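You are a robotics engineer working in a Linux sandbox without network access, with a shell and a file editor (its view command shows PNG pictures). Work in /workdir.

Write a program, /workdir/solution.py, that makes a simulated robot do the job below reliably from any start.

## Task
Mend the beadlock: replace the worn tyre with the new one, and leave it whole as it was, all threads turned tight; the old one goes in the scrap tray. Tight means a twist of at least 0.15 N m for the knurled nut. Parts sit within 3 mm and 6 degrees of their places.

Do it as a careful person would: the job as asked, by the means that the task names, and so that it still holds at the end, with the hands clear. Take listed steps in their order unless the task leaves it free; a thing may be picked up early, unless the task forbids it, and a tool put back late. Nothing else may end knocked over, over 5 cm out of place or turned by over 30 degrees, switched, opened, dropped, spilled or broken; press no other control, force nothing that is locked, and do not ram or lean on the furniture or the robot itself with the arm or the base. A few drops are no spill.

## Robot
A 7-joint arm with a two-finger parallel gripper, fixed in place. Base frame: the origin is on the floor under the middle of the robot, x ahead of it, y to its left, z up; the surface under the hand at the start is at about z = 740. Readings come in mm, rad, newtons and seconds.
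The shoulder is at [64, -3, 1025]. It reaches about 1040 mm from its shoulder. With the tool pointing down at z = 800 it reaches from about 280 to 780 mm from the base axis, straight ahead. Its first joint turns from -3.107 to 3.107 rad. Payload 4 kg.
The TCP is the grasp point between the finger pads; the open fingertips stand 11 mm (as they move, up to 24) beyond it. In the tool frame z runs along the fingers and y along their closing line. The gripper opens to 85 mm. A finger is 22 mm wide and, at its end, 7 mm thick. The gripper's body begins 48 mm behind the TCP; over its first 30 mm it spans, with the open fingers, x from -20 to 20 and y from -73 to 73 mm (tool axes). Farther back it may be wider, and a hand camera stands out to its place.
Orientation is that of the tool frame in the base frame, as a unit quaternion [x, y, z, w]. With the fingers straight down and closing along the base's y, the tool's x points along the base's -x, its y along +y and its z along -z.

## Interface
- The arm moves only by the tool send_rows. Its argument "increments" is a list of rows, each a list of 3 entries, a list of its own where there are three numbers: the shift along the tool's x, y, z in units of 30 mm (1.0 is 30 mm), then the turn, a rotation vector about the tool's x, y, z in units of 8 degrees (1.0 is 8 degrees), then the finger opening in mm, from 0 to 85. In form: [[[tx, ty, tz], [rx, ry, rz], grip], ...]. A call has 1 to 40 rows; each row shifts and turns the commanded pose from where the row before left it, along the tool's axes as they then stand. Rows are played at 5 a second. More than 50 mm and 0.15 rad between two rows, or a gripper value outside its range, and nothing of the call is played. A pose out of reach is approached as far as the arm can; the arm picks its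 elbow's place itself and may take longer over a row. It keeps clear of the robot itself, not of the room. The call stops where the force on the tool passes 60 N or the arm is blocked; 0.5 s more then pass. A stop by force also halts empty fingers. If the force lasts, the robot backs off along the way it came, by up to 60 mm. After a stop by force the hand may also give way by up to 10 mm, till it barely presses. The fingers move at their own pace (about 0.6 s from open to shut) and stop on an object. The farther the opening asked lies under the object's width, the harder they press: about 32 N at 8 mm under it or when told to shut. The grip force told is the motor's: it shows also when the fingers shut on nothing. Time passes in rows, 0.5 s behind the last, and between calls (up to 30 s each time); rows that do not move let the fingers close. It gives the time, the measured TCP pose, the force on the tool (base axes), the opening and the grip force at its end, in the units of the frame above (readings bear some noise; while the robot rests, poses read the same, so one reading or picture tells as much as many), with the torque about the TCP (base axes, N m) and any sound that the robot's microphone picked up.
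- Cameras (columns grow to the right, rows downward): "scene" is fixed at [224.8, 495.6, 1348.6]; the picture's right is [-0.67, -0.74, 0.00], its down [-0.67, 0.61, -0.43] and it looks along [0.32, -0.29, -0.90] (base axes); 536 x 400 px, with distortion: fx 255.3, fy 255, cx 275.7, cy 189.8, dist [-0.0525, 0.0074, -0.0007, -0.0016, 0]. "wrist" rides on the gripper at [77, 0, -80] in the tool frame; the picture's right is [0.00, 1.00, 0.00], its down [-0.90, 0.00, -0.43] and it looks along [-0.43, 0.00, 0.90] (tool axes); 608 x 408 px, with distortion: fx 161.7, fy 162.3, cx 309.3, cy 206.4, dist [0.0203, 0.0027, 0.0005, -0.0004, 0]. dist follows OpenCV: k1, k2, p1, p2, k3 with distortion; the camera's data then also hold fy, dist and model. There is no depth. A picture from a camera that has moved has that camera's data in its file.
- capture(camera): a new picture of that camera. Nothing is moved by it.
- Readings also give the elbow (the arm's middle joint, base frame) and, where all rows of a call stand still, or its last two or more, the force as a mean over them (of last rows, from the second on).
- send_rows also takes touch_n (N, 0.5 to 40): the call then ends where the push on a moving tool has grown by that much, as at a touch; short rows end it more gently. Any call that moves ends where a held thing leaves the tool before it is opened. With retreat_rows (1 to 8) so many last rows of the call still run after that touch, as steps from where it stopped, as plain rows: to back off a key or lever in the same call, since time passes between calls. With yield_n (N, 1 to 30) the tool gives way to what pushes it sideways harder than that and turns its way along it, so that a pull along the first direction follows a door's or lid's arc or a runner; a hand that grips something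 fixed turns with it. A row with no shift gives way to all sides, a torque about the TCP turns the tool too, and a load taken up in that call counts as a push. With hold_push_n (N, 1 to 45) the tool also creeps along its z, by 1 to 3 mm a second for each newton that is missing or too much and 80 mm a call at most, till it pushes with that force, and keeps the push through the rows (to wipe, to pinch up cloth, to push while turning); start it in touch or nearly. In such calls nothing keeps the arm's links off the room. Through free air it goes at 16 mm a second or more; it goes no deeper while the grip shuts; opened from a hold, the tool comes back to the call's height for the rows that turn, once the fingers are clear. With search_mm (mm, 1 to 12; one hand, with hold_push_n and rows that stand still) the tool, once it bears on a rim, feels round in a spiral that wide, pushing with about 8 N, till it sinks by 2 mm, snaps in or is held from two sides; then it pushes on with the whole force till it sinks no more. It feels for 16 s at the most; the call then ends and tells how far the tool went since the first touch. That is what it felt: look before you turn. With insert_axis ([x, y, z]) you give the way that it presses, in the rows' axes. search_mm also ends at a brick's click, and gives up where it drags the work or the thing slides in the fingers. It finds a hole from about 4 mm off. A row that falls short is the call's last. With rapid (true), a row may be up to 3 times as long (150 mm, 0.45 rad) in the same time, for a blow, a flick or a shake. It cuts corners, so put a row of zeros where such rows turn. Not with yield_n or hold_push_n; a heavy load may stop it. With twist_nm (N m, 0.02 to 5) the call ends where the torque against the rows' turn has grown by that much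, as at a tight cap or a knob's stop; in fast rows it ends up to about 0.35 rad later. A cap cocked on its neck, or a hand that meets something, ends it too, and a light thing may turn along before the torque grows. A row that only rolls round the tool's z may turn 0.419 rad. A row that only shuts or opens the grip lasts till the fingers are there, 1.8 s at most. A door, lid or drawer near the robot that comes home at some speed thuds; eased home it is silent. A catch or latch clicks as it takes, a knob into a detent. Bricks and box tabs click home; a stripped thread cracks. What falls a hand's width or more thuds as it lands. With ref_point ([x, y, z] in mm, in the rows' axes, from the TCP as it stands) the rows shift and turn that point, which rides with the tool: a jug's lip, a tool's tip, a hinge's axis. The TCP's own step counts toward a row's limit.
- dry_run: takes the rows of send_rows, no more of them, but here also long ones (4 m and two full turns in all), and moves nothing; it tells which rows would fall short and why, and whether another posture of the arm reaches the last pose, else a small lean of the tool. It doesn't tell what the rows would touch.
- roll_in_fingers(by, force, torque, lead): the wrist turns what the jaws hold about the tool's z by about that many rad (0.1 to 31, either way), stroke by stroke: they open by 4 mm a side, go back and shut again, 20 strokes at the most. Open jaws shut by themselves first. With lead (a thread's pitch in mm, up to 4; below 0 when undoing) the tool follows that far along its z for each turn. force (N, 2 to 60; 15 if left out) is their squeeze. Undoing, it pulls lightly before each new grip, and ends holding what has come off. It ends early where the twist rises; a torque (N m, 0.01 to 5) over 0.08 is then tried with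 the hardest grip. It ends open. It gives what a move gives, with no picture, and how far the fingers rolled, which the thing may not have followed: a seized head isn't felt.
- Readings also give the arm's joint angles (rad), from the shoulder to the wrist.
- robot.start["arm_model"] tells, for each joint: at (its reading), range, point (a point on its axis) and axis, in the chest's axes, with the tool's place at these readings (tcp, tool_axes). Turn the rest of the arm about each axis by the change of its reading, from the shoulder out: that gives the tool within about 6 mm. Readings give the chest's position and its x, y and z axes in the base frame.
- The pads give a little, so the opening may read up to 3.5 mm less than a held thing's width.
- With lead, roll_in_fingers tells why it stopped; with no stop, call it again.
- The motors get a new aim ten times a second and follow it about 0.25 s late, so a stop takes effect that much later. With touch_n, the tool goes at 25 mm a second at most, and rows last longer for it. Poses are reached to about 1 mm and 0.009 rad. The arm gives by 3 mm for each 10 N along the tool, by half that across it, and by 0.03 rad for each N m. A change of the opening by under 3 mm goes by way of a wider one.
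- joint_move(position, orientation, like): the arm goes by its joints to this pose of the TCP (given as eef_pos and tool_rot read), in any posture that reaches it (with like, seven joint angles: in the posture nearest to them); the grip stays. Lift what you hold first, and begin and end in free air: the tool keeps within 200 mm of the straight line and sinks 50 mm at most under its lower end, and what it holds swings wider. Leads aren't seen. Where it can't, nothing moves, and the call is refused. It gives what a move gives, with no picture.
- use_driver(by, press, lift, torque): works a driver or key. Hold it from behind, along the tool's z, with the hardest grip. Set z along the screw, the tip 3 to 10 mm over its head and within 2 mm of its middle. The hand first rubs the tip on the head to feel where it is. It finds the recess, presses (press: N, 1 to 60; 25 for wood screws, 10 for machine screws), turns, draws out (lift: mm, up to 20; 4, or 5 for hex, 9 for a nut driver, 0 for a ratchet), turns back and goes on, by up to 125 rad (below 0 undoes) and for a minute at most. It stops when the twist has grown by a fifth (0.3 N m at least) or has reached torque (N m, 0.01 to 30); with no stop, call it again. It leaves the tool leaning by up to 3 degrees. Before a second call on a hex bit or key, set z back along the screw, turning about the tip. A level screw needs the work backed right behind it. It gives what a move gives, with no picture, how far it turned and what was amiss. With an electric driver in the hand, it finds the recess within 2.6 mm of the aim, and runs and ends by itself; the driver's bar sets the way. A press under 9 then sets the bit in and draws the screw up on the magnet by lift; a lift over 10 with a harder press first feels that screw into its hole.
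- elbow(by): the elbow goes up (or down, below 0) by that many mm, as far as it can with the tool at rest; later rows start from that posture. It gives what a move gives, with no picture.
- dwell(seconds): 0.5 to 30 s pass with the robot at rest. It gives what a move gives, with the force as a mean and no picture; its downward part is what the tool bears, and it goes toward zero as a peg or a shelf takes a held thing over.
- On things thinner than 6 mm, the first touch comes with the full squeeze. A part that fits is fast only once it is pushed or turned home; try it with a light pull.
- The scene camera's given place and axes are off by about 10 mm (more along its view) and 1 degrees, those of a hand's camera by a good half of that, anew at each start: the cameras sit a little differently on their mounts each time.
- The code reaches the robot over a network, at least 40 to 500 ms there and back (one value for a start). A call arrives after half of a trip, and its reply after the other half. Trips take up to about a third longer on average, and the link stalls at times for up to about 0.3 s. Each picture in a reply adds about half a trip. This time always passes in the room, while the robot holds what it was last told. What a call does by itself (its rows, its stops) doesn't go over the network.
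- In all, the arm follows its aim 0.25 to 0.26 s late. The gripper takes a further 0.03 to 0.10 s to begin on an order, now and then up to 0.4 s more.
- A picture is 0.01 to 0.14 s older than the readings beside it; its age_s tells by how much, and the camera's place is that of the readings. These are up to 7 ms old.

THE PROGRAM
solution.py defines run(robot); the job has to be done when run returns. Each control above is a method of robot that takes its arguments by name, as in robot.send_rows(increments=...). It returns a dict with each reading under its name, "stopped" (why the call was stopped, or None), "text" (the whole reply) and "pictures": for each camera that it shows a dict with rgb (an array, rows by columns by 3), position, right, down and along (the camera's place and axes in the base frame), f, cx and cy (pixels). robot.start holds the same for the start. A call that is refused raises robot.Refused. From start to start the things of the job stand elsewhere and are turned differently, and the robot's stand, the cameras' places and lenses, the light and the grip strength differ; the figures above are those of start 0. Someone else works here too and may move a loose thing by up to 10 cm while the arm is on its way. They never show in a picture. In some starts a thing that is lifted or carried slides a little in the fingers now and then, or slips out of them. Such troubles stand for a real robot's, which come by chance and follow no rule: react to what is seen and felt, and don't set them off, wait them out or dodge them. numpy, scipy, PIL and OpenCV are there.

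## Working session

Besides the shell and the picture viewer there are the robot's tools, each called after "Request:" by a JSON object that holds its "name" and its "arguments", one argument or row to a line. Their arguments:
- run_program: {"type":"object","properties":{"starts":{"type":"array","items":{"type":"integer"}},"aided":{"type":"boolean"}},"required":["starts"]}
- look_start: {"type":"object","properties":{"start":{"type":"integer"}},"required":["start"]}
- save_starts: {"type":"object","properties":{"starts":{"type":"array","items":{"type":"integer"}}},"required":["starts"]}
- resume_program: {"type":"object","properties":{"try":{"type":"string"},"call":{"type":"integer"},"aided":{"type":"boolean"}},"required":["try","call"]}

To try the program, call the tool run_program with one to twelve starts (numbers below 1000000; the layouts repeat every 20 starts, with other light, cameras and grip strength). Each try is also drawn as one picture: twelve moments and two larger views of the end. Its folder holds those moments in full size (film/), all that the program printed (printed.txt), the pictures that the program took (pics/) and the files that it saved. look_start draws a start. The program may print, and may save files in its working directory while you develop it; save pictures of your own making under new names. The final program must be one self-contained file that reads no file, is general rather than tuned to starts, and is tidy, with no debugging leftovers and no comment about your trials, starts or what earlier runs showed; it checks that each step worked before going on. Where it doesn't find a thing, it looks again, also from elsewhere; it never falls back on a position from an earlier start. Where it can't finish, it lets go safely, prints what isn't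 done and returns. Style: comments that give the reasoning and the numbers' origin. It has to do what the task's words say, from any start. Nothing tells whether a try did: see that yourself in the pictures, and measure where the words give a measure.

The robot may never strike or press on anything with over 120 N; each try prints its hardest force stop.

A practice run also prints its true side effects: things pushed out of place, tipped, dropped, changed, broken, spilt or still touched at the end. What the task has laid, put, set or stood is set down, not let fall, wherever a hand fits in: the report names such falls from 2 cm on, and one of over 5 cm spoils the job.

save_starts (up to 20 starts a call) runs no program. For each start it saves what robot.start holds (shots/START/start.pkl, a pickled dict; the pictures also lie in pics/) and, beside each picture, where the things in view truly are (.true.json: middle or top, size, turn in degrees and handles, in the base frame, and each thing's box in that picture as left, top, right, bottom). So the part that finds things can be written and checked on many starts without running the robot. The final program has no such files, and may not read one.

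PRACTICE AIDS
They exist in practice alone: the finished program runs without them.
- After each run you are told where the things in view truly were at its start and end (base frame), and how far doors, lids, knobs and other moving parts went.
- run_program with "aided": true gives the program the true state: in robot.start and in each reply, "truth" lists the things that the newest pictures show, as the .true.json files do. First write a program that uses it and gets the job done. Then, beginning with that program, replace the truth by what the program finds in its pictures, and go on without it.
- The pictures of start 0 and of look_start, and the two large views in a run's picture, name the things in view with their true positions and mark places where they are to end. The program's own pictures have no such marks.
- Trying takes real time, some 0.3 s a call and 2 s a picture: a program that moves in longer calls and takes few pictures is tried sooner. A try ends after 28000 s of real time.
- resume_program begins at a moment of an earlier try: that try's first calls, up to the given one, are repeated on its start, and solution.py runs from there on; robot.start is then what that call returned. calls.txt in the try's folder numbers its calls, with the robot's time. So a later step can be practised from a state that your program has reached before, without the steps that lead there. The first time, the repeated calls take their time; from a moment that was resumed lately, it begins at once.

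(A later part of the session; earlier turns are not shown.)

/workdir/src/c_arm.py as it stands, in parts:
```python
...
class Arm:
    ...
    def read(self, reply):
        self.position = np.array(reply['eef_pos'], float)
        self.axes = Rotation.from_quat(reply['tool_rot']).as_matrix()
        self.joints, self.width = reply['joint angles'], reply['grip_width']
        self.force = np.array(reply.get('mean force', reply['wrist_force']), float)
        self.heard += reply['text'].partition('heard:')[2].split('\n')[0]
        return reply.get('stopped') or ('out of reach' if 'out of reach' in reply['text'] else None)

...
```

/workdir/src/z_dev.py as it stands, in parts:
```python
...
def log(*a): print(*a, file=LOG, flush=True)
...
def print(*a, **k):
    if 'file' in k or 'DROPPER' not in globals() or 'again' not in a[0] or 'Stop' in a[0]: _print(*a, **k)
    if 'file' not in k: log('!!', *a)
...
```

```bash
cd /workdir; cat src/b_vision.py
```

```text
# -------------------------------------------------------------------- seeing
def stated_pose(picture):
    axes = np.array([picture['right'], picture['down'], picture['along']], float).T
    return np.array(picture['position'], float), Rotation.from_matrix(axes).as_matrix()


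def pick(image, uv):
    """The image's values between its pixels, and 0 outside it; uv is (rows, columns, 2)."""
    uv = np.clip(uv, -1e4, 1e4).astype(np.float32)
    return cv2.remap(image, uv[..., 0], uv[..., 1], cv2.INTER_LINEAR)


class View:
    """A picture with the lens and the pose of the camera that took it."""

    def __init__(self, picture, position, axes):
        self.rgb = picture['rgb'].astype(np.float32)
        self.lens = np.array([[picture['f'], 0, picture['cx']],
                              [0, picture.get('fy', picture['f']), picture['cy']], [0, 0, 1.0]])
        self.dist = np.array(picture.get('dist', np.zeros(5)), float)
        self.nominal = position, axes
        self.position, self.axes = position, axes
        self.clear = np.ones(self.rgb.shape[:2], np.float32)   # 0 where the hand is in the way

    def correct(self, error):
        """Apply the mount's error: three shifts and three turns, in the camera's axes."""
        position, axes = self.nominal
        self.position = position + axes @ error[:3]
        self.axes = axes @ Rotation.from_rotvec(error[3:6]).as_matrix()

    def project(self, points):
        d = (np.asarray(points, float) - self.position) @ self.axes
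        depth = np.maximum(d[..., 2], 1e-3)
        x, y = d[..., 0] / depth, d[..., 1] / depth
        k1, k2, p1, p2, k3 = self.dist
        r2 = np.minimum(x * x + y * y, 6.0)     # the polynomial only holds within the picture
        k = 1 + r2 * (k1 + r2 * (k2 + r2 * k3))
        x, y = (x * k + 2 * p1 * x * y + p2 * (r2 + 2 * np.minimum(x * x, 6.0)),
                y * k + 2 * p2 * x * y + p1 * (r2 + 2 * np.minimum(y * y, 6.0)))
        return np.stack([x, y], -1) * np.diag(self.lens)[:2] + self.lens[:2, 2]

    def onto(self, points, z):
        """Where the sight lines through these points meet the level z."""
        d = points - self.position
        return (self.position + d * ((z - self.position[2]) / d[..., 2:]))[..., :2]

    def sample(self, image, xy, z):
        """The image's values at the places xy (rows, columns, 2) of the level z."""
        return pick(image, self.project(np.dstack([xy, np.full(xy.shape[:2], z)])))

    def share(self, colour, xy, z, inner, outer):
        """How much of a ring at the level z shows this colour, of what is visible of it."""
        ring = xy + np.linspace(inner, outer, 8)[:, None, None] * heading(np.arange(63) / 10)
        clear = self.sample(self.clear, ring, z)
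        return float((self.sample(self.shade[colour], ring, z) * clear).sum()
                     / max(clear.sum(), 40))

    def hide(self, points):
        """Rule out the part of the picture that the hull of these points covers."""
        hull = cv2.convexHull(np.clip(self.project(points), -3000, 3000).astype(np.int32))
        cv2.fillConvexPoly(self.clear, hull, 0)
        cv2.polylines(self.clear, [hull], True, 0, 5)

    def hide_hand(self, position, axes, width):
        """Fingers 22 wide, body 40 by 146 from 48 mm behind the TCP, as the task gives them."""
        half, tip = width / 2, fingertip(width)
        for side in (-1, 1):
            pad = [(12, half, tip), (12, half + 8, tip), (12, half, tip - 40),
                   (12, half + 12, tip - 40)]
            link = [(14, half, tip - 36), (16, half + 22, tip - 36), (20, 75, -48),
                    (20, 75, -70), (20, min(half, 12), -48)]
            body = [(22, 0, -46), (22, 75, -46), (40, 0, -78), (40, 75, -78)]
            for piece in (pad, link, body):
                corners = np.array([(s * x, side * y, z) for x, y, z in piece for s in (-1, 1)])
                self.hide(position + corners @ axes.T)

    def hide_part(self, part, place, margin):
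        turn = heading(np.arange(21) * 0.3)
        self.hide(np.vstack([np.c_[place.xy + (r + margin) * turn, np.full(21, place.base + z)]
                             for r, z in part.outline]))


def grid(centre, half, step):
    ticks = np.arange(-half, half + step / 2, step)
    return np.dstack(np.meshgrid(centre[0] + ticks, centre[1] + ticks))


def band(inner, outer, step):
    """Kernel that takes the mean over a ring."""
    n = int(outer / step) + 1
    r = np.hypot(*np.mgrid[-n:n + 1, -n:n + 1]) * step
    kernel = ((r >= inner) & (r <= outer)).astype(np.float32)
    return kernel / kernel.sum()


def smooth(image, kernel):
    return cv2.filter2D(image, -1, kernel, borderType=cv2.BORDER_CONSTANT)


def ramp(value, low, high):
    return np.clip((value - low) / (high - low), 0, 1).astype(np.float32)


def peaks(score, places, apart, count):
    """The best `count` local maxima, as (score, place)."""
    score, found = score.copy(), []
    for _ in range(count):
        k = np.unravel_index(score.argmax(), score.shape)
        found.append((float(score[k]), places[k]))
        score[np.linalg.norm(places - places[k], axis=2) < apart] = -np.inf
    return found


def shades(rgb, wood):
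    """How much each pixel shows each colour that matters here, from 0 to 1.

    Colours are logarithmic ratios to the table's wood, which takes out the light
    and the camera's colour cast.  Each ramp starts above the wood's own grain and
    shadows and ends at the thing's colour under glare.
    """
    r, g, b = np.moveaxis(np.log((rgb + 8) / (wood + 8)), -1, 0)
    blue = ramp(b - r, 0.7, 1.0) * ramp(b, -0.7, -0.4)
    yellow = ramp(g - b, 0.10, 0.35) * ramp(r - g, 0.35, 0.2) * ramp(r, -0.9, -0.6)
    shining_brass = ramp(g, 0.15, 0.30) * ramp(g - b, -0.15, 0.0) * ramp(r - g, -0.02, -0.08)
    lit_red = ramp(r - g, 0.12, 0.40) * ramp(g - b, 0.45, 0.25) * ramp(r, -1.0, -0.7)
    red = np.maximum(lit_red, ramp(r - g, 0.7, 1.0))               # in shade it is purer
    return {'red': red,
            'metal': np.maximum(red, ramp(b - r, 0.1, 0.3) * ramp(b, -0.45, -0.2) * (1 - blue)),
            'yellow': np.maximum(yellow, shining_brass),
            'dark': ramp(r, -0.30, -0.65) * (1 - blue),
            'blue': blue,
            'white': ((r - g > -0.17) & (g - b < -0.11) & (g > -0.3)).astype(np.float32),
            'wood': ((np.abs(r - g) < 0.10) & (np.abs(g - b) < 0.13)
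                     & (np.abs(g) < 0.5)).astype(np.float32)}


def trace(view, image, points, normals, z, reach):
    """Find the edge within `reach` of each point of the level z, along its normal.

    Returns the edge's distance from each point, and where an edge was seen.
    """
    step = 0.25
    t = np.arange(-reach - 1, reach + 1 + step / 2, step)
    line = points[:, None] + normals[:, None] * t[None, :, None]
    profile = view.sample(image, line, z)
    fall = -ndimage.gaussian_filter1d(profile, 2.5, axis=1, order=1, mode='nearest')
    rows, k = np.arange(len(points)), fall[:, 4:-4].argmax(1) + 4
    before, peak, after = fall[rows, k - 1], fall[rows, k], fall[rows, k + 1]
    seen = (peak > before) & (peak >= after) & (view.sample(view.clear, line, z).min(1) > 0.99)
    if seen.any():
        seen &= peak > max(0.35 * np.median(peak[seen]), 0.005)
    vertex = 0.5 * (before - after) / np.minimum(before - 2 * peak + after, -1e-9)
    return t[k] + step * np.clip(vertex, -1, 1), seen


def silhouette(view, part, xy, base, normals):
    """Points of the part's silhouette as the camera casts it on its middle level."""
    r, z = np.array(part.outline, float).T
    level = base + z.mean()
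    scale = (level - view.position[2]) / (base + z - view.position[2])
    centres = view.position[:2] + np.outer(scale, xy - view.position[:2])
    k = (normals @ centres.T + r * scale).argmax(1)
    return centres[k] + normals * (r * scale)[k, None], level


Fit = namedtuple('Fit', 'xy share swell')


def fit_outline(view, part, xy, base):
    """Slide the part's silhouette onto the edges in the picture.

    share: how much of the visible silhouette lies on an edge, 0 if too little shows.
    swell: how much larger than the part's the radius came out.
    """
    normals = heading(np.linspace(0, 2 * np.pi, 60, endpoint=False))
    design = np.c_[normals, np.ones(len(normals))]
    slack = 0.8 + 0.02 * radius(part)       # knurls and tread blocks roughen the edge
    # Shadows count as somewhat dark too, so dark things are traced by plain brightness.
    image = -np.log(view.rgb[..., 0] + 8) if part.colour == 'dark' else view.shade[part.colour]
    xy, swell, share = np.array(xy, float), 0.0, 0.0
    for reach in (4 * slack, 3 * slack, 2 * slack):
        points, level = silhouette(view, part, xy, base, normals)
        offset, seen = trace(view, image, points, normals, level, reach)
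        if seen.sum() < 20:
            return Fit(xy, 0.0, 0.0)
        shift = least_squares(lambda x: design[seen] @ x - offset[seen], np.zeros(3),
                              loss='cauchy', f_scale=slack / 2).x
        xy, swell = xy + shift[:2], shift[2]
        visible = view.sample(view.clear, points[None], level)[0] > 0.99
        share = np.sum(seen & (np.abs(design @ shift - offset) < slack)) / max(visible.sum(), 40)
    return Fit(xy, float(share), float(swell))


def fits(fit, part):
    return fit.share > 0.5 and abs(fit.swell) < 2 + 0.04 * radius(part)


def find_part(view, part, near, within, shun):
    """The Place of a part that lies flat on the table or in the tray, or None.

    A ring of its colour with none of that colour around it is a candidate; the
    silhouette then has to fit.  White around it would be a print on the leaflet.
    `shun` lists (place, distance) to leave out.
    """
    r = radius(part)
    step, margin = max(1.0, r / 20), 2 + 0.15 * r
    level = TABLE + np.mean([z for _, z in part.outline])
    places = grid(near, within + r + 3 * margin, step)
    clear = view.sample(view.clear, places, level)
    colour = view.sample(view.shade[part.colour], places, level) * clear
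    body, around = band(part.hole + step, r - 1, step), band(r + margin, r + 2.5 * margin, step)
    score = (smooth(colour, body) / np.maximum(smooth(clear, body), 0.7)
             - smooth(colour, around) / np.maximum(smooth(clear, around), 0.3))
    score[np.linalg.norm(places - near, axis=2) > within] = 0
    for place, distance in shun:
        score[np.linalg.norm(places - place, axis=2) < distance] = 0
    for value, xy in peaks(score, places, r, 4):
        if value > 0.4 and view.share('white', xy, level, r + margin, r + 2.5 * margin) < 0.5:
            in_tray = view.share('yellow', xy, level, r + margin, r + 1.5 * margin) > 0.6
            base = TRAY_FLOOR if in_tray else TABLE
            fit = fit_outline(view, part, xy, base)
            if fits(fit, part):
                return Place(fit.xy, base)
    return None


def level_on_spindle(view, part, axis):
    """Height of the underside of a part that is on the spindle, or None.

    The camera has to look from the side.  The part's middle is where the sight
    line through it crosses the spindle's axis.
    """
    distance = gap(axis, view.position)
    away = (axis - view.position[:2]) / distance
    for base in np.arange(part.seat, SPINDLE_TOP, 4):
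        fit = fit_outline(view, part, axis, base)
        miss = fit.xy - axis
        if fits(fit, part) and abs(miss @ [-away[1], away[0]]) < 2.5:
            below = view.position[2] - base - np.mean([z for _, z in part.outline])
            return base + below * (1 - distance / (distance + miss @ away))
    return None


def edge_marks(view, colour, corners, reach):
    """Marks along closed polygons, one per row of `corners`, `reach` pixels to either side.

    Returns each mark's weight, how much of an edge runs along it, and how much of
    the colour shows inside and outside it.  Contrast counts only as far as it is
    greater across the mark than along it, so that a tread's pattern counts little.
    """
    corners = view.project(corners)
    chords = np.roll(corners, -1, 1) - corners
    marks = np.hstack([corners + chords / 4, corners + 3 * chords / 4])
    chords = np.hstack([chords, chords])
    along = unit(chords) * reach
    out = along[..., ::-1] * [1, -1]
    logs = np.log(view.rgb + 8)
    across, lengthwise = [np.abs(pick(logs, marks + d) - pick(logs, marks - d)).max(2)
                          for d in (out, along)]
    edge = np.maximum(across - lengthwise, 0)
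    length = np.linalg.norm(chords, axis=2)
    weight = length / length.sum(1, keepdims=True)
    weight *= pick(view.clear, marks - out) * pick(view.clear, marks + out)
    return (weight, edge / (edge + 0.2),
            pick(view.shade[colour], marks - out), pick(view.shade[colour], marks + out))


def pose_scores(views, part, centres, axes, slack):
    """How well the part's silhouette and its hole fit the views, for many poses at once."""
    r, z = (np.array(part.outline, float) - [0, height(part) / 2]).T
    circle = heading(np.arange(24) * np.pi / 12)
    good = seen = 0
    for view in views:
        distance = np.linalg.norm(centres - view.position, axis=1)[:, None, None]
        reach = np.maximum(slack * view.lens[0, 0] / distance, 1)
        sight = unit(centres - view.position)
        side = unit(np.cross(view.axes[:, 1], sight))
        # The silhouette is where planes through the camera touch the part.
        normals = circle @ np.stack([side, np.cross(sight, side)], 1)
        normals = unit(normals - sight[:, None] * radius(part) / distance)
        axial = normals @ axes[:, :, None]
        radial = normals - axial * axes[:, None]
        k = (axial * z + np.linalg.norm(radial, axis=2, keepdims=True) * r).argmax(2)[..., None]
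        outline = centres[:, None] + z[k] * axes[:, None] + r[k] * unit(radial)
        weight, edge, inside, outside = edge_marks(view, part.colour, outline, reach)
        # Mostly by edges, since the nut may lie on a tyre as dark as itself.
        good += (weight * inside * (0.7 * edge + 0.3 * (1 - outside))).sum(1)
        seen += weight.sum(1)
        if part.hole:                  # it tells the tilt, which a disc's silhouette hardly does
            face = -axes * np.sign(np.sum(axes * sight, 1, keepdims=True))
            side = unit(np.cross(face, sight))
            hole = part.hole * circle @ np.stack([side, np.cross(side, face)], 1)
            hole += (centres + height(part) / 2 * face)[:, None]
            weight, edge, _, outside = edge_marks(view, part.colour, hole, reach)
            good += (weight * edge * outside).sum(1) / 2
            seen += weight.sum(1) / 2
    return good / np.maximum(seen, 0.6 * len(views))


def find_fallen(views, part, cells, ground):
    """The best fitting Place of a part that may lie anyhow, with its score.

    `ground` is the top of what stands on each of the cells, and 0 where the part
    cannot be.  Poses are drawn at random, a third each flat, on edge and between,
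    resting on the table, on that top, or between.  Those with the part's colour,
    and less of it around, are then bettered by ever smaller random steps.
    """
    rng, n, size = np.random.default_rng(0), 200000, radius(part)
    step, spindle = cells[1, 1] - cells[0, 0], ground == SPINDLE_TOP
    odds = np.where(spindle, 50, ground > 0)           # a few cells, but a likely place
    k = np.unravel_index(rng.choice(odds.size, n, p=odds.ravel() / odds.sum()), odds.shape)
    tilt, lift = rng.uniform(-1, 2, (2, n)).clip(0, 1) * [[np.pi / 2], [1]]
    axes = np.c_[np.sin(tilt)[:, None] * heading(rng.uniform(0, 2 * np.pi, n)), np.cos(tilt)]
    lowest = np.where(spindle[k], part.seat, TABLE)
    centres = np.c_[cells[k] + step * rng.uniform(-0.5, 0.5, (n, 2)),
                    lowest + lift * (ground[k] - lowest) + half_height(part, axes)]
    side = unit(np.cross(axes, [0.6, 0.8, 0.01]))
    spokes = np.stack([side, np.cross(axes, side), -side, np.cross(side, axes)], 1)
    around = np.c_[heading(np.arange(4) * np.pi / 2), np.zeros(4)]
    on, off = [sum(pick((view.shade[part.colour] - 0.5) * view.clear,
                        view.project((centres[:, None] + marks).reshape(1000, -1, 3)))
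                   for view in views).reshape(n, 4).sum(1)
               for marks in ((part.hole + size) / 2 * spokes, 1.7 * size * around)]
    best = np.argsort(off / 3 - on)[:20000]
    solid = np.where(spindle, part.seat, ground)
    centres, axes = centres[best], axes[best]
    score = pose_scores(views, part, centres, axes, 0.2 * size)
    for count, spread in ((150, 0.2), (80, 0.15), (40, 0.1), (20, 0.07), (10, 0.04), (5, 0.02)):
        best, tries = np.argsort(-score)[:count], 6000 // count
        noise = rng.normal(size=(2, count, tries, 3)) * rng.uniform(0, spread, (count, tries, 1))
        centres = (centres[best, None] + size * noise[0]).reshape(-1, 3)
        axes = unit(axes[best, None] + 3 * noise[1]).reshape(-1, 3)
        under = ndimage.map_coordinates(solid, ((centres[:, :2] - cells[0, 0]) / step).T[::-1],
                                        order=0)
        possible = (under > 0) & (centres[:, 2] + 0.3 * size > under)      # not inside a thing
        score = pose_scores(views, part, centres, axes, spread * size) * possible
        best = score.reshape(count, tries).argmax(1) + tries * np.arange(count)
        centres, axes, score = centres[best], axes[best], score[best]
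    k = score.argmax()
    axis = axes[k] * np.sign(axes[k, 2])
    if part == CAP and hollow(views, centres[k], axis) > hollow(views, centres[k], -axis):
        axis = -axis
    return Place(centres[k, :2], centres[k, 2] - height(part) / 2, axis), float(score[k])


def hollow(views, centre, end):
    """How much darker this end of the cap is in its middle than around it.

    The closed end gives under 0.15 and the open end over 0.4.  An end that no
    view shows counts as in between.
    """
    face = centre + height(CAP) / 2 * end
    view = max(views, key=lambda view: unit(view.position - face) @ end)
    if unit(view.position - face) @ end < 0.15:
        return 0.27
    side = unit(np.cross(end, [0.6, 0.8, 0.01]))
    circle = heading(np.arange(21) * 0.3) @ np.stack([side, np.cross(end, side)])
    rings = pick(view.rgb[..., 0], view.project(face + np.multiply.outer([0.5, 2, 5.5], circle)))
    return 1 - rings[:2].min() / max(np.percentile(rings[2], 30), 1)


Tray = namedtuple('Tray', 'xy angle')      # its middle and the direction of its long side


def find_tray(view, near, within):
    """The yellow tray, or None.

    Pixels that are hidden, or dark like a tyre in the tray, count for nothing.
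    The score is about the share of the tray that shows, less what contradicts it.
    """
    step, level = 2.5, TRAY_LIP - 3
    places = grid(near, within + 115, step)
    clear = view.sample(view.clear, places, level)
    yellow = view.sample(view.shade['yellow'], places, level) * clear
    other = np.maximum(clear - yellow - view.sample(view.shade['dark'], places, level), 0)
    offsets, best, tray = grid((0, 0), 115, step), 0.3, None
    outside = np.linalg.norm(places - near, axis=2) > within
    for angle in np.radians(np.arange(0, 180, 4)):
        sides = np.abs(offsets @ heading(np.array([angle, angle + np.pi / 2])).T)
        beyond = (sides - TRAY_SIZE / 2).max(2)
        inside = (beyond < 0).astype(np.float32)
        edge = ((beyond >= 0) & (beyond < 12)).astype(np.float32)
        score = (smooth(yellow - 2 * other, inside) - 2 * smooth(yellow, edge)) / inside.sum()
        score[outside] = 0
        k = np.unravel_index(score.argmax(), score.shape)
        if score[k] > best:
            best, tray = score[k], Tray(places[k], angle)
    return tray


def wheel_candidates(view, near, within):
    """Places that look like the whole wheel from above: a red ring in a dark tyre.

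    The wheels printed on the leaflet have half the size, and score far lower.
    """
    step = 2.0
    places = grid(near, within + 70, step)
    rgb = view.sample(view.rgb, places, RING_Z) + 8
    r, g, b = np.moveaxis(np.log(rgb), -1, 0)
    red = ramp(np.minimum(r - g, r - 2 * g + b), 0.08, 0.35)
    tyre = band(35, 47, step)
    darker = smooth(g, band(58, 68, step)) - smooth(g, tyre)
    brighter_hub = smooth(r, band(0, 28, step)) - smooth(r, tyre)
    score = ((smooth(red, band(23, 29, step)) - smooth(red, tyre)).clip(0)
             * ramp(darker, 0, 0.5) * ramp(brighter_hub, 0, 0.4))
    score *= smooth(view.sample(view.clear, places, RING_Z), band(0, 50, step)) > 0.8
    return peaks(score, places, 60, 3)


def calibrate(views, guesses, error):
    """Find the spindle's axis and the hand camera's mounting error together.

    The mount is off by several mm.  Seen with the hand turned different ways, that
    error turns with the hand while the wheel stays, which tells the two apart.
    The marks are both edges of the red ring, with radii of about 29 and 23 mm.
    Returns the error, the axis and the median misfit of the edge points.
    """
    normals = heading(np.linspace(0, 2 * np.pi, 90, endpoint=False))
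    radii = np.array([29.0, 22.7])
    x = np.r_[error, np.mean(guesses, 0), radii]
    for reach in (3.0, 1.5, 1.2):
        marks = []
        for view, centre in zip(views, guesses):
            redness = (view.rgb[..., 0] - view.rgb[..., 1]) / 100
            for k, sign in ((8, 1), (9, -1)):
                points = centre + x[k] * normals
                offset, seen = trace(view, redness, points, sign * normals, RING_Z, reach)
                edge = np.c_[points + sign * normals * offset[:, None], np.full(90, RING_Z)]
                for z, r in ((NUT.seat, 17), (CAP.seat, 17), (CAP.seat + height(CAP), 11)):
                    seen &= np.linalg.norm(view.onto(edge, z) - centre, axis=1) > r   # hidden
                marks.append((view, k, (edge[seen] - view.position) @ view.axes))
        if min(len(rays) for _, _, rays in marks) < 20:
            return x[:6], x[6:8], np.inf

        def misfit(x):
            errors = []
            for view, k, rays in marks:
                view.correct(x[:6])
                hits = view.onto(view.position + rays @ view.axes.T, RING_Z)
                errors.append(np.linalg.norm(hits - x[6:8], axis=1) - x[k])
            # Weighed as edges good to 0.3 mm, a mount to 6 mm and half a degree.
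            return np.concatenate(errors + [x[:3] * 0.3 / 6, x[3:6] * 0.3 / 0.008,
                                            3 * (x[8:] - radii)])

        x = least_squares(misfit, x, loss='soft_l1', f_scale=0.3, x_scale='jac').x
        residual = float(np.median(np.abs(misfit(x))))
        guesses = [x[6:8]] * len(views)
    return x[:6], x[6:8], residual
```

```bash
cd /workdir; ls runs/035_start9; cat runs/035_start9/printed.txt | tail -20; sed -n 30,80p runs/035_start9/log.txt | cut -c1-220
```

```text
bench.pk
calls.txt
film
film.png
log.txt
p001.pkl
p004.pkl
p006.pkl
p008.pkl
p010.pkl
p012.pkl
p014.pkl
p017.pkl
p025.pkl
p034.pkl
p046.pkl
pics
printed.txt
solution.py
knurled nut: the arm was out of reach; trying again
Stopped: it found no way there; nothing moved.  Not done: take off the knurled nut, take off the brass weight, take off the outer rim, put the worn tyre in the scrap tray, put on the new tyre, put on the outer rim, put on the brass weight, put on the knurled nut, put on the hub cap.
22 t30 send 3r g0 touch_n=15 -> 229.3 517.5 874.1 y-0.31 F -0.5 0.6 -0.2 w16.8 j3 0.7 j7 -1.2 heard: pop
23 t31 send 2r g0  -> 230.8 516.7 905.7 y-0.31 F -0.3 -0.4 0.1 w16.8 j3 0.7 j7 -1.2 
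     free_spot hub cap = (230.3,396.3;740.0) 
     best_yaw hub cap (230.3,396.3;740.0) [-0.4] 0.00 = -0.92 
24 t33 send 7r g0  -> 230.4 395.6 906.4 y-0.92 F -0.1 -0.6 -0.0 w16.8 j3 1.0 j7 -1.6 
25 PIC inn[230,517,772] y0 t0 new[80,573,762] y134 t0 rim[230,517,806] y0 t0 nut[230,517,830] y0 t0 cap[230,396,887] y-35 t0 worn[230,517,785] y0 t0 tray[392,576,753] y15 t0
     still_free hub cap (230.3,396.3;740.0) = True 
26 t35 send 6r g0  -> 230.5 395.9 817.6 y-0.92 F 0.4 0.5 1.2 w16.8 j3 0.8 j7 -1.4 
27 t38 send 8r g0 touch_n=5 -> 229.6 394.4 777.6 y-0.92 F 0.0 0.6 0.3 w16.8 j3 0.8 j7 -1.3 
28 t40 send 10r g0 touch_n=5.0 -> 230.5 395.7 766.3 y-0.92 F -0.9 -0.4 -0.6 w16.8 j3 0.7 j7 -1.3 stopped in row 9: TOUCH
     set_down (230.3,396.3;740.0) -0.92 791.00 = 0.20 
29 t42 send 3r g40  -> 230.4 395.8 766.3 y-0.92 F 0.2 0.1 -0.1 w40.3 j3 0.7 j7 -1.3 
30 t43 send 3r g40  -> 230.6 395.7 811.1 y-0.92 F 0.1 0.3 -0.6 w40.3 j3 0.8 j7 -1.4 
31 t45 send 4r g40  -> 231.6 395.6 905.4 y-0.92 F 0.2 0.8 0.1 w40.3 j3 1.0 j7 -1.5 
32 t46 join  -> 230.6 395.6 904.9 y-0.92 F -0.3 0.4 -0.4 w40.3 j3 0.9 j7 -1.6 
>> take_off knurled nut
     best_yaw knurled nut (230.3,516.3;824.0) [-0.3] 0.00 = -0.31 
33 t48 send 7r g60  -> 231.3 516.4 905.5 y-0.32 F -0.1 0.3 0.1 w60.4 j3 0.7 j7 -1.2 
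34 PIC inn[230,517,772] y0 t0 new[80,573,762] y134 t0 rim[230,517,806] y0 t0 nut[230,517,830] y0 t0 cap[230,396,746] y-35 t0 worn[230,517,785] y0 t0 tray[392,576,753] y15 t0
     level_on_spindle knurled nut [230.3 516.3] = 825.02 
     best_yaw knurled nut (230.3,516.3;824.0) [-0.3] 0.00 = -0.31 
35 t50 send 2r g60  -> 231.2 516.3 905.6 y-0.32 F -0.1 -0.2 0.1 w60.4 j3 0.7 j7 -1.2 
36 t51 send 1r g46  -> 229.8 516.7 894.8 y-0.32 F 0.3 0.4 0.6 w46.3 j3 0.7 j7 -1.2 
37 t54 send 9r g46 touch_n=7 -> 229.9 516.2 847.8 y-0.32 F 0.3 0.1 -0.2 w46.3 j3 0.7 j7 -1.2 
38 t55 send 4r g0  -> 230.1 516.9 848.3 y-0.31 F 0.2 1.9 -0.0 w29.1 j3 0.7 j7 -1.2 
39 t126 roll {'by': -31, 'force': 30, 'lead': np.int64(-1)} -> 230.1 516.8 850.8 y-1.71 F -0.1 -0.0 0.1 w44.5 j3 -0.9 j7 2.8 fingers rolled: -14.329 / strokes: 6
40 t195 roll {'by': -31, 'force': 30, 'lead': np.int64(-1)} -> 230.1 515.3 853.0 y-1.54 F 0.0 -0.0 0.1 w44.5 j3 -1.0 j7 2.9 fingers rolled: -12.741 / strokes: 5
41 t263 roll {'by': -31, 'force': 30, 'lead': np.int64(-1)} -> 230.4 516.4 861.1 y-1.55 F -0.6 -0.1 -0.6 w28.9 j3 -1.0 j7 2.9 fingers rolled: -12.566 / strokes: 5 / stopped: it has come off its thread and is still held
>> turn_over
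42 t264 send 3r g0 touch_n=15 -> 231.6 516.6 872.2 y-1.55 F 0.1 -0.6 -0.2 w28.9 j3 -1.0 j7 2.9 
43 t265 send 2r g0  -> 230.9 516.0 904.7 y-1.55 F 0.7 0.7 -0.2 w28.9 j3 -1.1 j7 2.9 
44 t266 join  -> 230.4 515.9 905.1 y-1.55 F 0.0 0.7 0.2 w28.9 j3 -1.1 j7 2.9 
     free_spot knurled nut = (122.3,460.3;740.0) 
     best_yaw knurled nut (122.3,460.3;740.0) [-0.1] 0.00 = -0.20 
45 t275 send 38r g0  -> 121.3 460.5 904.9 y-0.21 F -0.1 0.0 0.1 w28.9  
46 PIC inn[230,517,772] y0 t0 new[80,573,762] y134 t0 rim[230,517,806] y0 t0 wgt[230,517,820] y0 t0 nut[121,461,886] y-177 t1 cap[230,396,746] y-35 t0 worn[230,517,785] y0 t0 tray[392,576,753] y15 t0
     still_free knurled nut (122.3,460.3;740.0) = True 
47 t277 send 6r g0  -> 120.8 461.4 815.4 y-0.21 F 0.1 0.6 -0.4 w28.9  
48 t280 send 8r g0 touch_n=5 -> 122.0 461.6 776.9 y-0.21 F 0.1 0.7 -0.2 w28.9  
49 t282 send 10r g0 touch_n=5.0 -> 122.0 459.5 765.1 y-0.21 F 0.0 0.6 0.7 w28.9  stopped in row 9: TOUCH
     set_down (122.3,460.3;740.0) -0.20 791.00 = 0.10 
50 t284 send 3r g46  -> 122.1 459.5 765.1 y-0.21 F 0.1 -0.0 0.2 w46.6  
51 t285 send 4r g46  -> 122.4 459.0 811.5 y-0.21 F -0.1 0.1 0.0 w46.6  
52 t287 send 4r g46  -> 125.3 461.3 907.0 y-0.21 F -0.5 -0.9 0.6 w46.6  
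53 t288 join  -> 121.9 459.9 905.2 y-0.21 F -0.6 -0.5 0.2 w46.6  
     best_yaw knurled nut (122.3,460.3;740.0) [-0.1  3. ] -0.87 = 4.00 
54 t290 send 2r g46  -> 121.0 458.0 945.0 y-0.21 F 0.2 0.4 0.1 w46.6  
55 t298 send 33r g60  -> 52.0 379.9 945.1 y-2.43 F 0.3 0.1 -0.4 w60.6 j3 -1.2 j7 0.4 out of reach, approached as far as the arm can: row 31 (row 31: the arm would meet the robot's body; short by 3.0 mm and 0.14 rad)
!! knurled nut: the arm was out of reach; trying again
>> take_off knurled nut
!! Stopped: it found no way there; nothing moved.  Not done: take off the knurled nut, take off the brass weight, take off the outer rim, put the worn tyre in the scrap tray, put on the new tyre, put on the outer rim, pu
```

```bash
cd /workdir; cat runs/035_start8/printed.txt; grep -n ">> put_on new" -A42 runs/035_start8/log.txt | head -70 | cut -c1-230
```

```text
new tyre: it is not on its seat; trying again
new tyre: it lies badly; laying it flat
outer rim: it lies badly; laying it flat
knurled nut: it was upside down; trying again
The new tyre is on, the wheel is whole and tight, the worn tyre is in the tray.
238:>> put_on new tyre
239-     best_yaw new tyre (516.3,-254.4;740.0) [-2.1] 0.00 = -2.08 
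240-175 t526 send 7r g48  -> 450.6 -218.4 905.3 y-2.08 F -0.0 0.3 0.2 w48.0 j3 0.3 j7 -1.3 
241-176 PIC inn[417,-380,772] y-89 t0 new[516,-255,762] y3 t0 rim[317,-220,751] y-135 t180 wgt[313,-316,743] y-143 t0 nut[383,-266,745] y9 t180 cap[298,-380,746] y-101 t0 worn[366,-560,766] y-117 t0 tray[366,-559,753] y-114 t0
242-     find_part new tyre [ 516.3 -254.4] 160 = (516.4,-254.6;740.0) 
243-     best_yaw new tyre (516.4,-254.6;740.0) [-2.1] 0.00 = -2.08 
244-177 t528 send 3r g48  -> 450.7 -218.6 905.2 y-2.08 F 0.0 0.2 -0.2 w48.0 j3 0.3 j7 -1.3 
245-178 t530 send 4r g48  -> 465.9 -227.0 827.9 y-2.08 F 0.2 -0.6 -0.4 w48.0 j3 0.2 j7 -1.2 
246-179 t533 send 10r g48 touch_n=7 -> 477.6 -232.8 784.5 y-2.08 F 0.3 -0.2 -0.2 w48.0 j3 0.2 j7 -1.2 
247-180 t534 send 2r g38  -> 479.5 -234.1 785.5 y-2.08 F -0.4 0.1 -0.6 w38.0 j3 0.2 j7 -1.2 
248-181 t536 send 4r g0  -> 479.8 -233.5 785.9 y-2.08 F -0.5 -0.2 0.5 w32.0 j3 0.2 j7 -1.2 
249-182 t538 send 6r g0 touch_n=15 -> 479.5 -234.3 811.4 y-2.08 F 0.0 -0.4 -0.3 w31.5 j3 0.2 j7 -1.2 
250-183 t539 send 4r g0  -> 478.9 -234.5 904.7 y-2.08 F -0.2 -0.2 -0.9 w31.5 j3 0.3 j7 -1.3 
251-184 t542 send 7r g0  -> 388.5 -347.8 904.9 y-2.39 F -0.4 -0.6 -1.0 w31.5 j3 0.4 j7 -1.3 
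252-185 t543 send 2r g0  -> 389.0 -348.0 896.3 y-2.39 F -0.5 0.9 -0.3 w31.5 j3 0.4 j7 -1.3 
253-186 t546 send 16r g0 touch_n=5 -> 388.7 -348.2 820.9 y-2.39 F 1.1 0.9 -1.5 w31.5 j3 0.3 j7 -1.1 
254-187 t548 send 10r g0 touch_n=5.0 -> 388.5 -348.6 816.7 y-2.39 F 0.2 0.0 -0.8 w31.5 j3 0.3 j7 -1.1 stopped in row 5: TOUCH
255-     set_down (417.2,-379.9;763.0) -2.39 851.00 = 7.84 
256-188 t566 send 3r g0 hold_push_n=6 search_mm=7 -> 382.0 -346.1 804.7 y-2.38 F -1.6 1.9 4.1 w28.7 j3 0.2 j7 -1.1 the tool went since the first touch: [-6.6, 3.6, -6.9]
257-189 t568 send 2r g40  -> 382.2 -346.1 804.9 y-2.38 F -0.1 -0.2 0.3 w40.9 j3 0.2 j7 -1.1 
258-190 t569 send 1r g48  -> 378.9 -344.0 801.9 y-2.38 F 5.2 -3.0 4.9 w48.9 j3 0.2 j7 -1.1 
259-191 t570 send 4r g48  -> 366.7 -331.8 841.2 y-2.38 F -0.1 -1.1 -0.5 w47.6 j3 0.3 j7 -1.1 
260-192 t572 send 2r g48  -> 367.0 -331.8 899.2 y-2.39 F 0.0 -0.1 1.0 w47.6 j3 0.5 j7 -1.2 
261-193 t573 join  -> 371.2 -335.4 904.9 y-2.38 F 0.0 -0.4 -1.1 w47.6 j3 0.5 j7 -1.2 
262-     best_yaw new tyre (417.2,-379.9;763.0) [-2.4] 0.00 = -2.39 
263-194 t574 send 3r g48  -> 370.4 -330.4 904.9 y-2.39 F 0.2 -0.1 0.2 w47.6 j3 0.5 j7 -1.2 
264-195 PIC inn[417,-380,772] y-90 t0 new[409,-375,791] y-13 t18 rim[317,-220,751] y-135 t180 wgt[313,-316,743] y-143 t0 nut[383,-266,745] y9 t180 cap[298,-380,746] y-101 t0 worn[366,-560,766] y-117 t0 tray[366,-559,753] y-114 t0
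265-     level_on_spindle new tyre [ 417.2 -379.9] = None 
266-     find_part new tyre [ 417.2 -379.9] 160 = None 
267-196 t576 send 1r g48  -> 370.4 -330.2 925.8 y-2.38 F -0.9 -0.6 -0.1 w47.6 j3 0.5 j7 -1.3 
268-197 t578 send 8r g85  -> 402.2 -379.9 924.7 y3.11 F 0.3 0.1 0.0 w85.4 j3 0.7 j7 -2.0 
269-198 t579 send 2r g85  -> 402.2 -379.8 924.8 y3.11 F -0.1 0.1 0.2 w85.4 j3 0.7 j7 -2.0 
270-199 PIC inn[417,-380,772] y-90 t0 new[409,-375,791] y-13 t18 rim[317,-220,751] y-135 t180 wgt[313,-316,743] y-143 t0 nut[383,-266,745] y9 t180 cap[298,-380,746] y-101 t0 worn[366,-560,766] y-117 t0 tray[366,-559,753] y-114 t0
271-200 t583 send 14r g85  -> 416.4 -395.0 925.4 y-1.60 F 0.2 0.1 -0.4 w85.4 j3 0.3 j7 -0.6 
272-201 PIC inn[417,-380,772] y-90 t0 new[409,-375,791] y-13 t18 rim[317,-220,751] y-135 t180 wgt[313,-316,743] y-143 t0 nut[383,-266,745] y9 t180 cap[298,-380,746] y-101 t0 worn[366,-560,766] y-117 t0 tray[366,-559,753] y-114 t0
273-202 t587 send 14r g85  -> 432.7 -380.2 925.0 y-0.03 F -0.1 0.0 0.1 w85.4  
274-203 PIC inn[417,-380,772] y-90 t0 new[409,-375,791] y-13 t18 rim[317,-220,751] y-135 t180 wgt[313,-316,743] y-143 t0 nut[383,-266,745] y9 t180 cap[298,-380,746] y-101 t0 worn[366,-560,766] y-117 t0 tray[366,-559,753] y-114 t0
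275-204 t591 send 14r g85  -> 418.0 -365.2 925.6 y1.54 F 0.3 0.5 -0.1 w85.4 j3 -0.5 j7 2.1 
276-205 PIC inn[417,-380,772] y-90 t0 new[409,-375,791] y-13 t18 rim[317,-220,751] y-135 t180 wgt[313,-316,743] y-143 t0 nut[383,-266,745] y9 t180 cap[298,-380,746] y-101 t0 worn[366,-560,766] y-117 t0 tray[366,-559,753] y-114 t0
277-     find_fallen new tyre = (409.5,-374.7;770.7 tilt 14 az 151) 0.60 (6.7s)
278-206 t600 send 6r g85  -> 416.6 -362.7 925.3 y1.07 F 0.2 -0.3 -0.2 w85.4 j3 -0.4 j7 1.7 
279-207 t602 send 3r g85  -> 416.9 -362.0 898.5 y1.07 F -0.1 -0.3 -0.7 w85.4 j3 -0.4 j7 1.7 
280-208 PIC inn[417,-380,772] y-90 t0 new[409,-375,791] y-13 t18 rim[317,-220,751] y-135 t180 wgt[313,-316,743] y-143 t0 nut[383,-266,745] y9 t180 cap[298,-380,746] y-101 t0 worn[366,-560,766] y-117 t0 tray[366,-559,753] y-114 t0
--
290:>> put_on new tyre
291-215 t621 send 1r g85  -> 395.6 -368.5 926.2 y2.64 F -0.9 0.6 0.2 w85.4 j3 0.9 j7 -2.4 
292-216 t623 send 6r g85  -> 394.6 -375.7 925.5 y3.10 F 0.1 -0.1 0.1 w85.4 j3 0.8 j7 -1.9 
293-217 t624 send 2r g85  -> 394.6 -375.6 925.3 y3.10 F -0.0 0.1 -0.1 w85.4 j3 0.8 j7 -1.9 
294-218 PIC inn[417,-380,772] y-90 t0 new[409,-375,791] y-13 t18 rim[317,-220,751] y-135 t180 wgt[313,-316,743] y-143 t0 nut[383,-266,745] y9 t180 cap[298,-380,746] y-101 t0 worn[366,-560,766] y-117 t0 tray[366,-559,753] y-114 t0
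295-219 t628 send 14r g85  -> 408.9 -391.2 925.5 y-1.61 F -0.3 -0.4 0.1 w85.4 j3 0.4 j7 -0.6 
296-220 PIC inn[417,-380,772] y-90 t0 new[409,-375,791] y-13 t18 rim[317,-220,751] y-135 t180 wgt[313,-316,743] y-143 t0 nut[383,-266,745] y9 t180 cap[298,-380,746] y-101 t0 worn[366,-560,766] y-117 t0 tray[366,-559,753] y-114 t0
297-221 t632 send 14r g85  -> 424.3 -376.6 925.4 y-0.04 F 0.0 -0.1 -0.1 w85.4  
298-222 PIC inn[417,-380,772] y-90 t0 new[409,-375,791] y-13 t18 rim[317,-220,751] y-135 t180 wgt[313,-316,743] y-143 t0 nut[383,-266,745] y9 t180 cap[298,-380,746] y-101 t0 worn[366,-560,766] y-117 t0 tray[366,-559,753] y-114 t0
299-223 t636 send 14r g85  -> 410.1 -360.7 924.6 y1.53 F 0.1 -0.2 0.1 w85.4 j3 -0.4 j7 2.1 
300-224 PIC inn[417,-380,772] y-90 t0 new[409,-375,791] y-13 t18 rim[317,-220,751] y-135 t180 wgt[313,-316,743] y-143 t0 nut[383,-266,745] y9 t180 cap[298,-380,746] y-101 t0 worn[366,-560,766] y-117 t0 tray[366,-559,753] y-114 t0
301-     find_fallen new tyre = (409.6,-375.0;770.5 tilt 16 az 154) 0.59 (6.9s)
302-225 t645 send 5r g85  -> 415.0 -361.9 924.5 y1.12 F -0.2 0.2 -0.2 w85.4 j3 -0.3 j7 1.8 
303-226 t646 send 3r g85  -> 415.2 -362.5 899.2 y1.12 F -0.0 -0.2 -0.7 w85.4 j3 -0.3 j7 1.7 
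304-227 PIC inn[417,-380,772] y-90 t0 new[409,-375,791] y-13 t18 rim[317,-220,751] y-135 t180 wgt[313,-316,743] y-143 t0 nut[383,-266,745] y9 t180 cap[298,-380,746] y-101 t0 worn[366,-560,766] y-117 t0 tray[366,-559,753] y-114 t0
305-228 t650 send 14r g85  -> 423.2 -382.1 899.4 y-0.45 F 0.0 -0.2 0.2 w85.4  
306-229 PIC inn[417,-380,772] y-90 t0 new[409,-375,791] y-13 t18 rim[317,-220,751] y-135 t180 wgt[313,-316,743] y-143 t0 nut[383,-266,745] y9 t180 cap[298,-380,746] y-101 t0 worn[366,-560,766] y-117 t0 tray[366,-559,753] y-114 t0
307-230 t654 send 14r g85  -> 402.0 -389.2 899.8 y-2.02 F 0.2 -0.3 -0.2 w85.4 j3 0.5 j7 -0.9 
308-231 PIC inn[417,-380,772] y-90 t0 new[409,-375,791] y-13 t18 rim[317,-220,751] y-135 t180 wgt[313,-316,743] y-143 t0 nut[383,-266,745] y9 t180 cap[298,-380,746] y-101 t0 worn[366,-560,766] y-117 t0 tray[366,-559,753] y-114 t0
309-232 t658 send 14r g85  -> 395.3 -369.3 899.0 y2.70 F 0.1 -0.2 0.3 w85.4 j3 0.9 j7 -2.3 
310-233 PIC inn[417,-380,772] y-90 t0 new[409,-375,791] y-13 t18 rim[317,-220,751] y-135 t180 wgt[313,-316,743] y-143 t0 nut[383,-266,745] y9 t180 cap[298,-380,746] y-101 t0 worn[366,-560,766] y-117 t0 tray[366,-559,753] y-114 t0
311-     find_fallen new tyre = (409.2,-374.9;770.2 tilt 15 az 159) 0.56 (6.3s)
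312-     examine new tyre = (409.2,-374.9;770.2 tilt 15 az 159) (13.5s)
313-!! new tyre: it lies badly; laying it flat
314-     best_yaw new tyre (409.2,-374.9;770.2 tilt 15 az 159) [4.2] 0.00 = -2.06 
315-234 t666 send 2r g85  -> 394.9 -369.4 945.8 y2.70 F -0.1 0.4 -0.4 w85.4 j3 0.9 j7 -2.3 
```

```bash
cd /workdir; cat runs/035_start6/printed.txt; grep -n "PIC" runs/035_start6/log.txt | sed -e 's/inn\[[^]]*\] y[-0-9]* t[0-9]* //' | grep -o "^[0-9]*:[0-9]* PIC\|rim\[[^]]*\] y[-0-9]* t[0-9]*" | paste -sd' ' | sed 's/\([0-9]*:[0-9]* PIC\)/\n\1/g' | tail -42 | awk '{k=$3 $4 $5; if (k!=p) print; p=k}'
```

```text
outer rim: it lies badly; laying it flat
knurled nut: it was upside down; trying again
The new tyre is on, the wheel is whole and tight, the worn tyre is in the tray.
268:200 PIC rim[490,305,751] y39 t180 
289:213 PIC rim[202,462,878] y64 t179 
312:231 PIC rim[212,470,881] y-65 t130 
327:244 PIC rim[206,458,751] y-13 t0 
337:253 PIC rim[192,536,751] y-10 t0 
399:304 PIC rim[330,467,806] y-147 t0 
```

```bash
cd /workdir; for d in runs/0[23]*_start*; do [ -f $d/log.txt ] && echo -n "$(basename $d): " && grep "set_down (.*;763.0)" $d/log.txt | sed 's/.*= //' | paste -sd' '; done | awk 'NF>1' | paste -sd'|' | fold -w 220; sed -n 327,338p runs/035_start6/log.txt | cut -c1-200
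```

```text
026_start2: 9.00 |026_start7: -0.20 |026_start8: -0.40 |027_start0: 0.40 |027_start1: 10.70 |027_start10: -0.10 |027_start11: -0.40 |027_start12: 10.40 |027_start14: 10.90 |027_start15: 0.00 |027_start3: 7.10 |027_start4
: -0.60 |027_start5: -0.10 |027_start6: 9.10 |027_start9: 10.60 |031_start3: -0.41 |032_start1: -0.24 |032_start2: 8.71 |032_start3: -0.60 |032_start4: -0.56 |032_start5: -0.18 |032_start7: -0.58 |034_start1: 11.38 |034_
start7: 8.70 |035_start3: -0.77 |035_start6: 11.99 |035_start8: 7.84  0.20 
244 PIC inn[330,467,772] y5 t0 new[328,463,791] y166 t11 rim[206,458,751] y-13 t0 wgt[399,367,743] y13 t0 nut[259,371,745] y169 t180 cap[330,346,746] y-21 t0 worn[528,480,766] y-10 t0 tray[525,480,753
245 t660 send 14r g85  -> 214.6 470.2 924.2 y0.49 F -0.2 -0.2 0.2 w84.8 j3 1.1 j7 -0.2 
246 PIC inn[330,467,772] y5 t0 new[328,463,791] y166 t11 rim[206,458,751] y-13 t0 wgt[399,367,743] y13 t0 nut[259,371,745] y169 t180 cap[330,346,746] y-21 t0 worn[528,480,766] y-10 t0 tray[525,480,753
247 t664 send 14r g85  -> 194.1 476.4 925.1 y2.07 F 0.1 -0.1 -0.1 w84.8 j3 0.7 j7 1.1 
248 PIC inn[330,467,772] y5 t0 new[328,463,791] y166 t11 rim[206,458,751] y-13 t0 wgt[399,367,743] y13 t0 nut[259,371,745] y169 t180 cap[330,346,746] y-21 t0 worn[528,480,766] y-10 t0 tray[525,480,753
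249 t668 send 14r g85  -> 188.7 456.1 924.4 y-2.64 F 0.4 0.2 0.1 w84.8 j3 0.3 j7 2.5 
250 PIC inn[330,467,772] y5 t0 new[328,463,791] y166 t11 rim[206,458,751] y-13 t0 wgt[399,367,743] y13 t0 nut[259,371,745] y169 t180 cap[330,346,746] y-21 t0 worn[528,480,766] y-10 t0 tray[525,480,753
     find_fallen outer rim = (205.9,457.7;740.3 tilt 2 az 171) 0.50 (7.0s)
251 t677 send 7r g85  -> 190.3 461.5 924.4 y2.98 F 0.1 0.0 -0.1 w84.8 j3 0.5 j7 1.9 
252 t678 send 6r g85  -> 190.1 461.2 816.8 y2.98 F 0.0 0.2 -0.4 w84.8 j3 0.4 j7 2.0 
253 PIC inn[330,467,772] y5 t0 new[328,463,791] y166 t11 rim[192,536,751] y-10 t0 wgt[399,367,743] y13 t0 nut[259,371,745] y169 t180 cap[330,346,746] y-21 t0 worn[528,480,766] y-10 t0 tray[525,480,753
254 t682 send 14r g85  -> 207.9 473.7 817.5 y1.41 F -0.3 -0.0 0.1 w84.8 j3 0.8 j7 0.7 
```

```bash
cd /workdir; for d in runs/02[67]_start* runs/03[1-5]_start*; do python3 - $d <<'E'
import sys,re
d=sys.argv[1]
try: L=open(d+'/log.txt').read().split('\n')
except: sys.exit()
for i,l in enumerate(L):
    m=re.search(r'set_down \(.*;763.0\).*= (.*)',l)
    if m and float(m[1])>4:
        print(d[5:], 'high',m[1], '|', L[i+1].split('->')[1][-105:].replace('the tool went since the first touch','went'))
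        out=[]
        for k in L[i:]:
            t=re.search(r'new\[[^]]*\] y\S+ (t\d+)',k); 
            if t and 'PIC' in k:
                s=re.search(r'new(\[[^]]*\])',k)[1]+t[1]
                if not out or out[-1]!=s: out.append(s)
        print('      ', re.search(r'set_down (\S+)',l)[1], ' '.join(out[:6]))
E
done
```

```text
026_start2 high 9.00  |  the first touch: [0.1, 0.2, -9.1] / stopped in row 3: it sank and bears again, or is held from two sides
       (230.4,566.7;763.0) [230,568,785]t0
027_start1 high 10.70  | he first touch: [-0.7, 0.3, -10.5] / stopped in row 3: it sank and bears again, or is held from two sides
       (417.3,-429.9;763.0) [417,-431,785]t0
027_start12 high 10.40  | e first touch: [-2.7, -4.9, -12.7] / stopped in row 3: it sank and bears again, or is held from two sides
       (330.4,467.0;763.0) [329,463,790]t10 [330,467,785]t0
027_start14 high 10.90  | he first touch: [-5.6, 4.1, -13.2] / stopped in row 3: it sank and bears again, or is held from two sides
       (417.1,-379.8;763.0) [414,-376,791]t12 [417,-380,785]t0
027_start3 high 7.10  | the first touch: [-0.6, 4.9, -4.8] / stopped in row 3: it sank and bears again, or is held from two sides
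       (416.9,-330.4;763.0) [417,-329,785]t0
027_start6 high 9.10  | he first touch: [-0.2, -0.3, -9.5] / stopped in row 3: it sank and bears again, or is held from two sides
       (330.0,467.0;763.0) [330,467,785]t0
027_start9 high 10.60  | he first touch: [0.8, -1.0, -11.5] / stopped in row 3: it sank and bears again, or is held from two sides
       (230.2,516.5;763.0) [230,517,785]t0
032_start2 high 8.71  | the first touch: [0.5, -0.3, -9.2] / stopped in row 3: it sank and bears again, or is held from two sides
       (230.3,566.7;763.0) [230,567,785]t0 [231,568,785]t0
034_start1 high 11.38  | he first touch: [-4.0, 5.2, -14.3] / stopped in row 3: it sank and bears again, or is held from two sides
       (417.1,-430.3;763.0) [417,-429,785]t0
034_start7 high 8.70  | e first touch: [-1.0, -5.9, -13.0] / stopped in row 3: it sank and bears again, or is held from two sides
       (330.5,567.0;763.0) [330,566,785]t0
035_start6 high 11.99  | e first touch: [-3.4, -6.3, -14.2] / stopped in row 3: it sank and bears again, or is held from two sides
       (330.0,466.8;763.0) [328,463,791]t11 [330,467,785]t0
035_start8 high 7.84  | 1 804.7 y-2.38 F -1.6 1.9 4.1 w28.7 j3 0.2 j7 -1.1 went: [-6.6, 3.6, -6.9]
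       (417.2,-379.9;763.0) [409,-375,791]t18 [480,-269,881]t4 [479,-269,762]t0 [417,-380,785]t0
```

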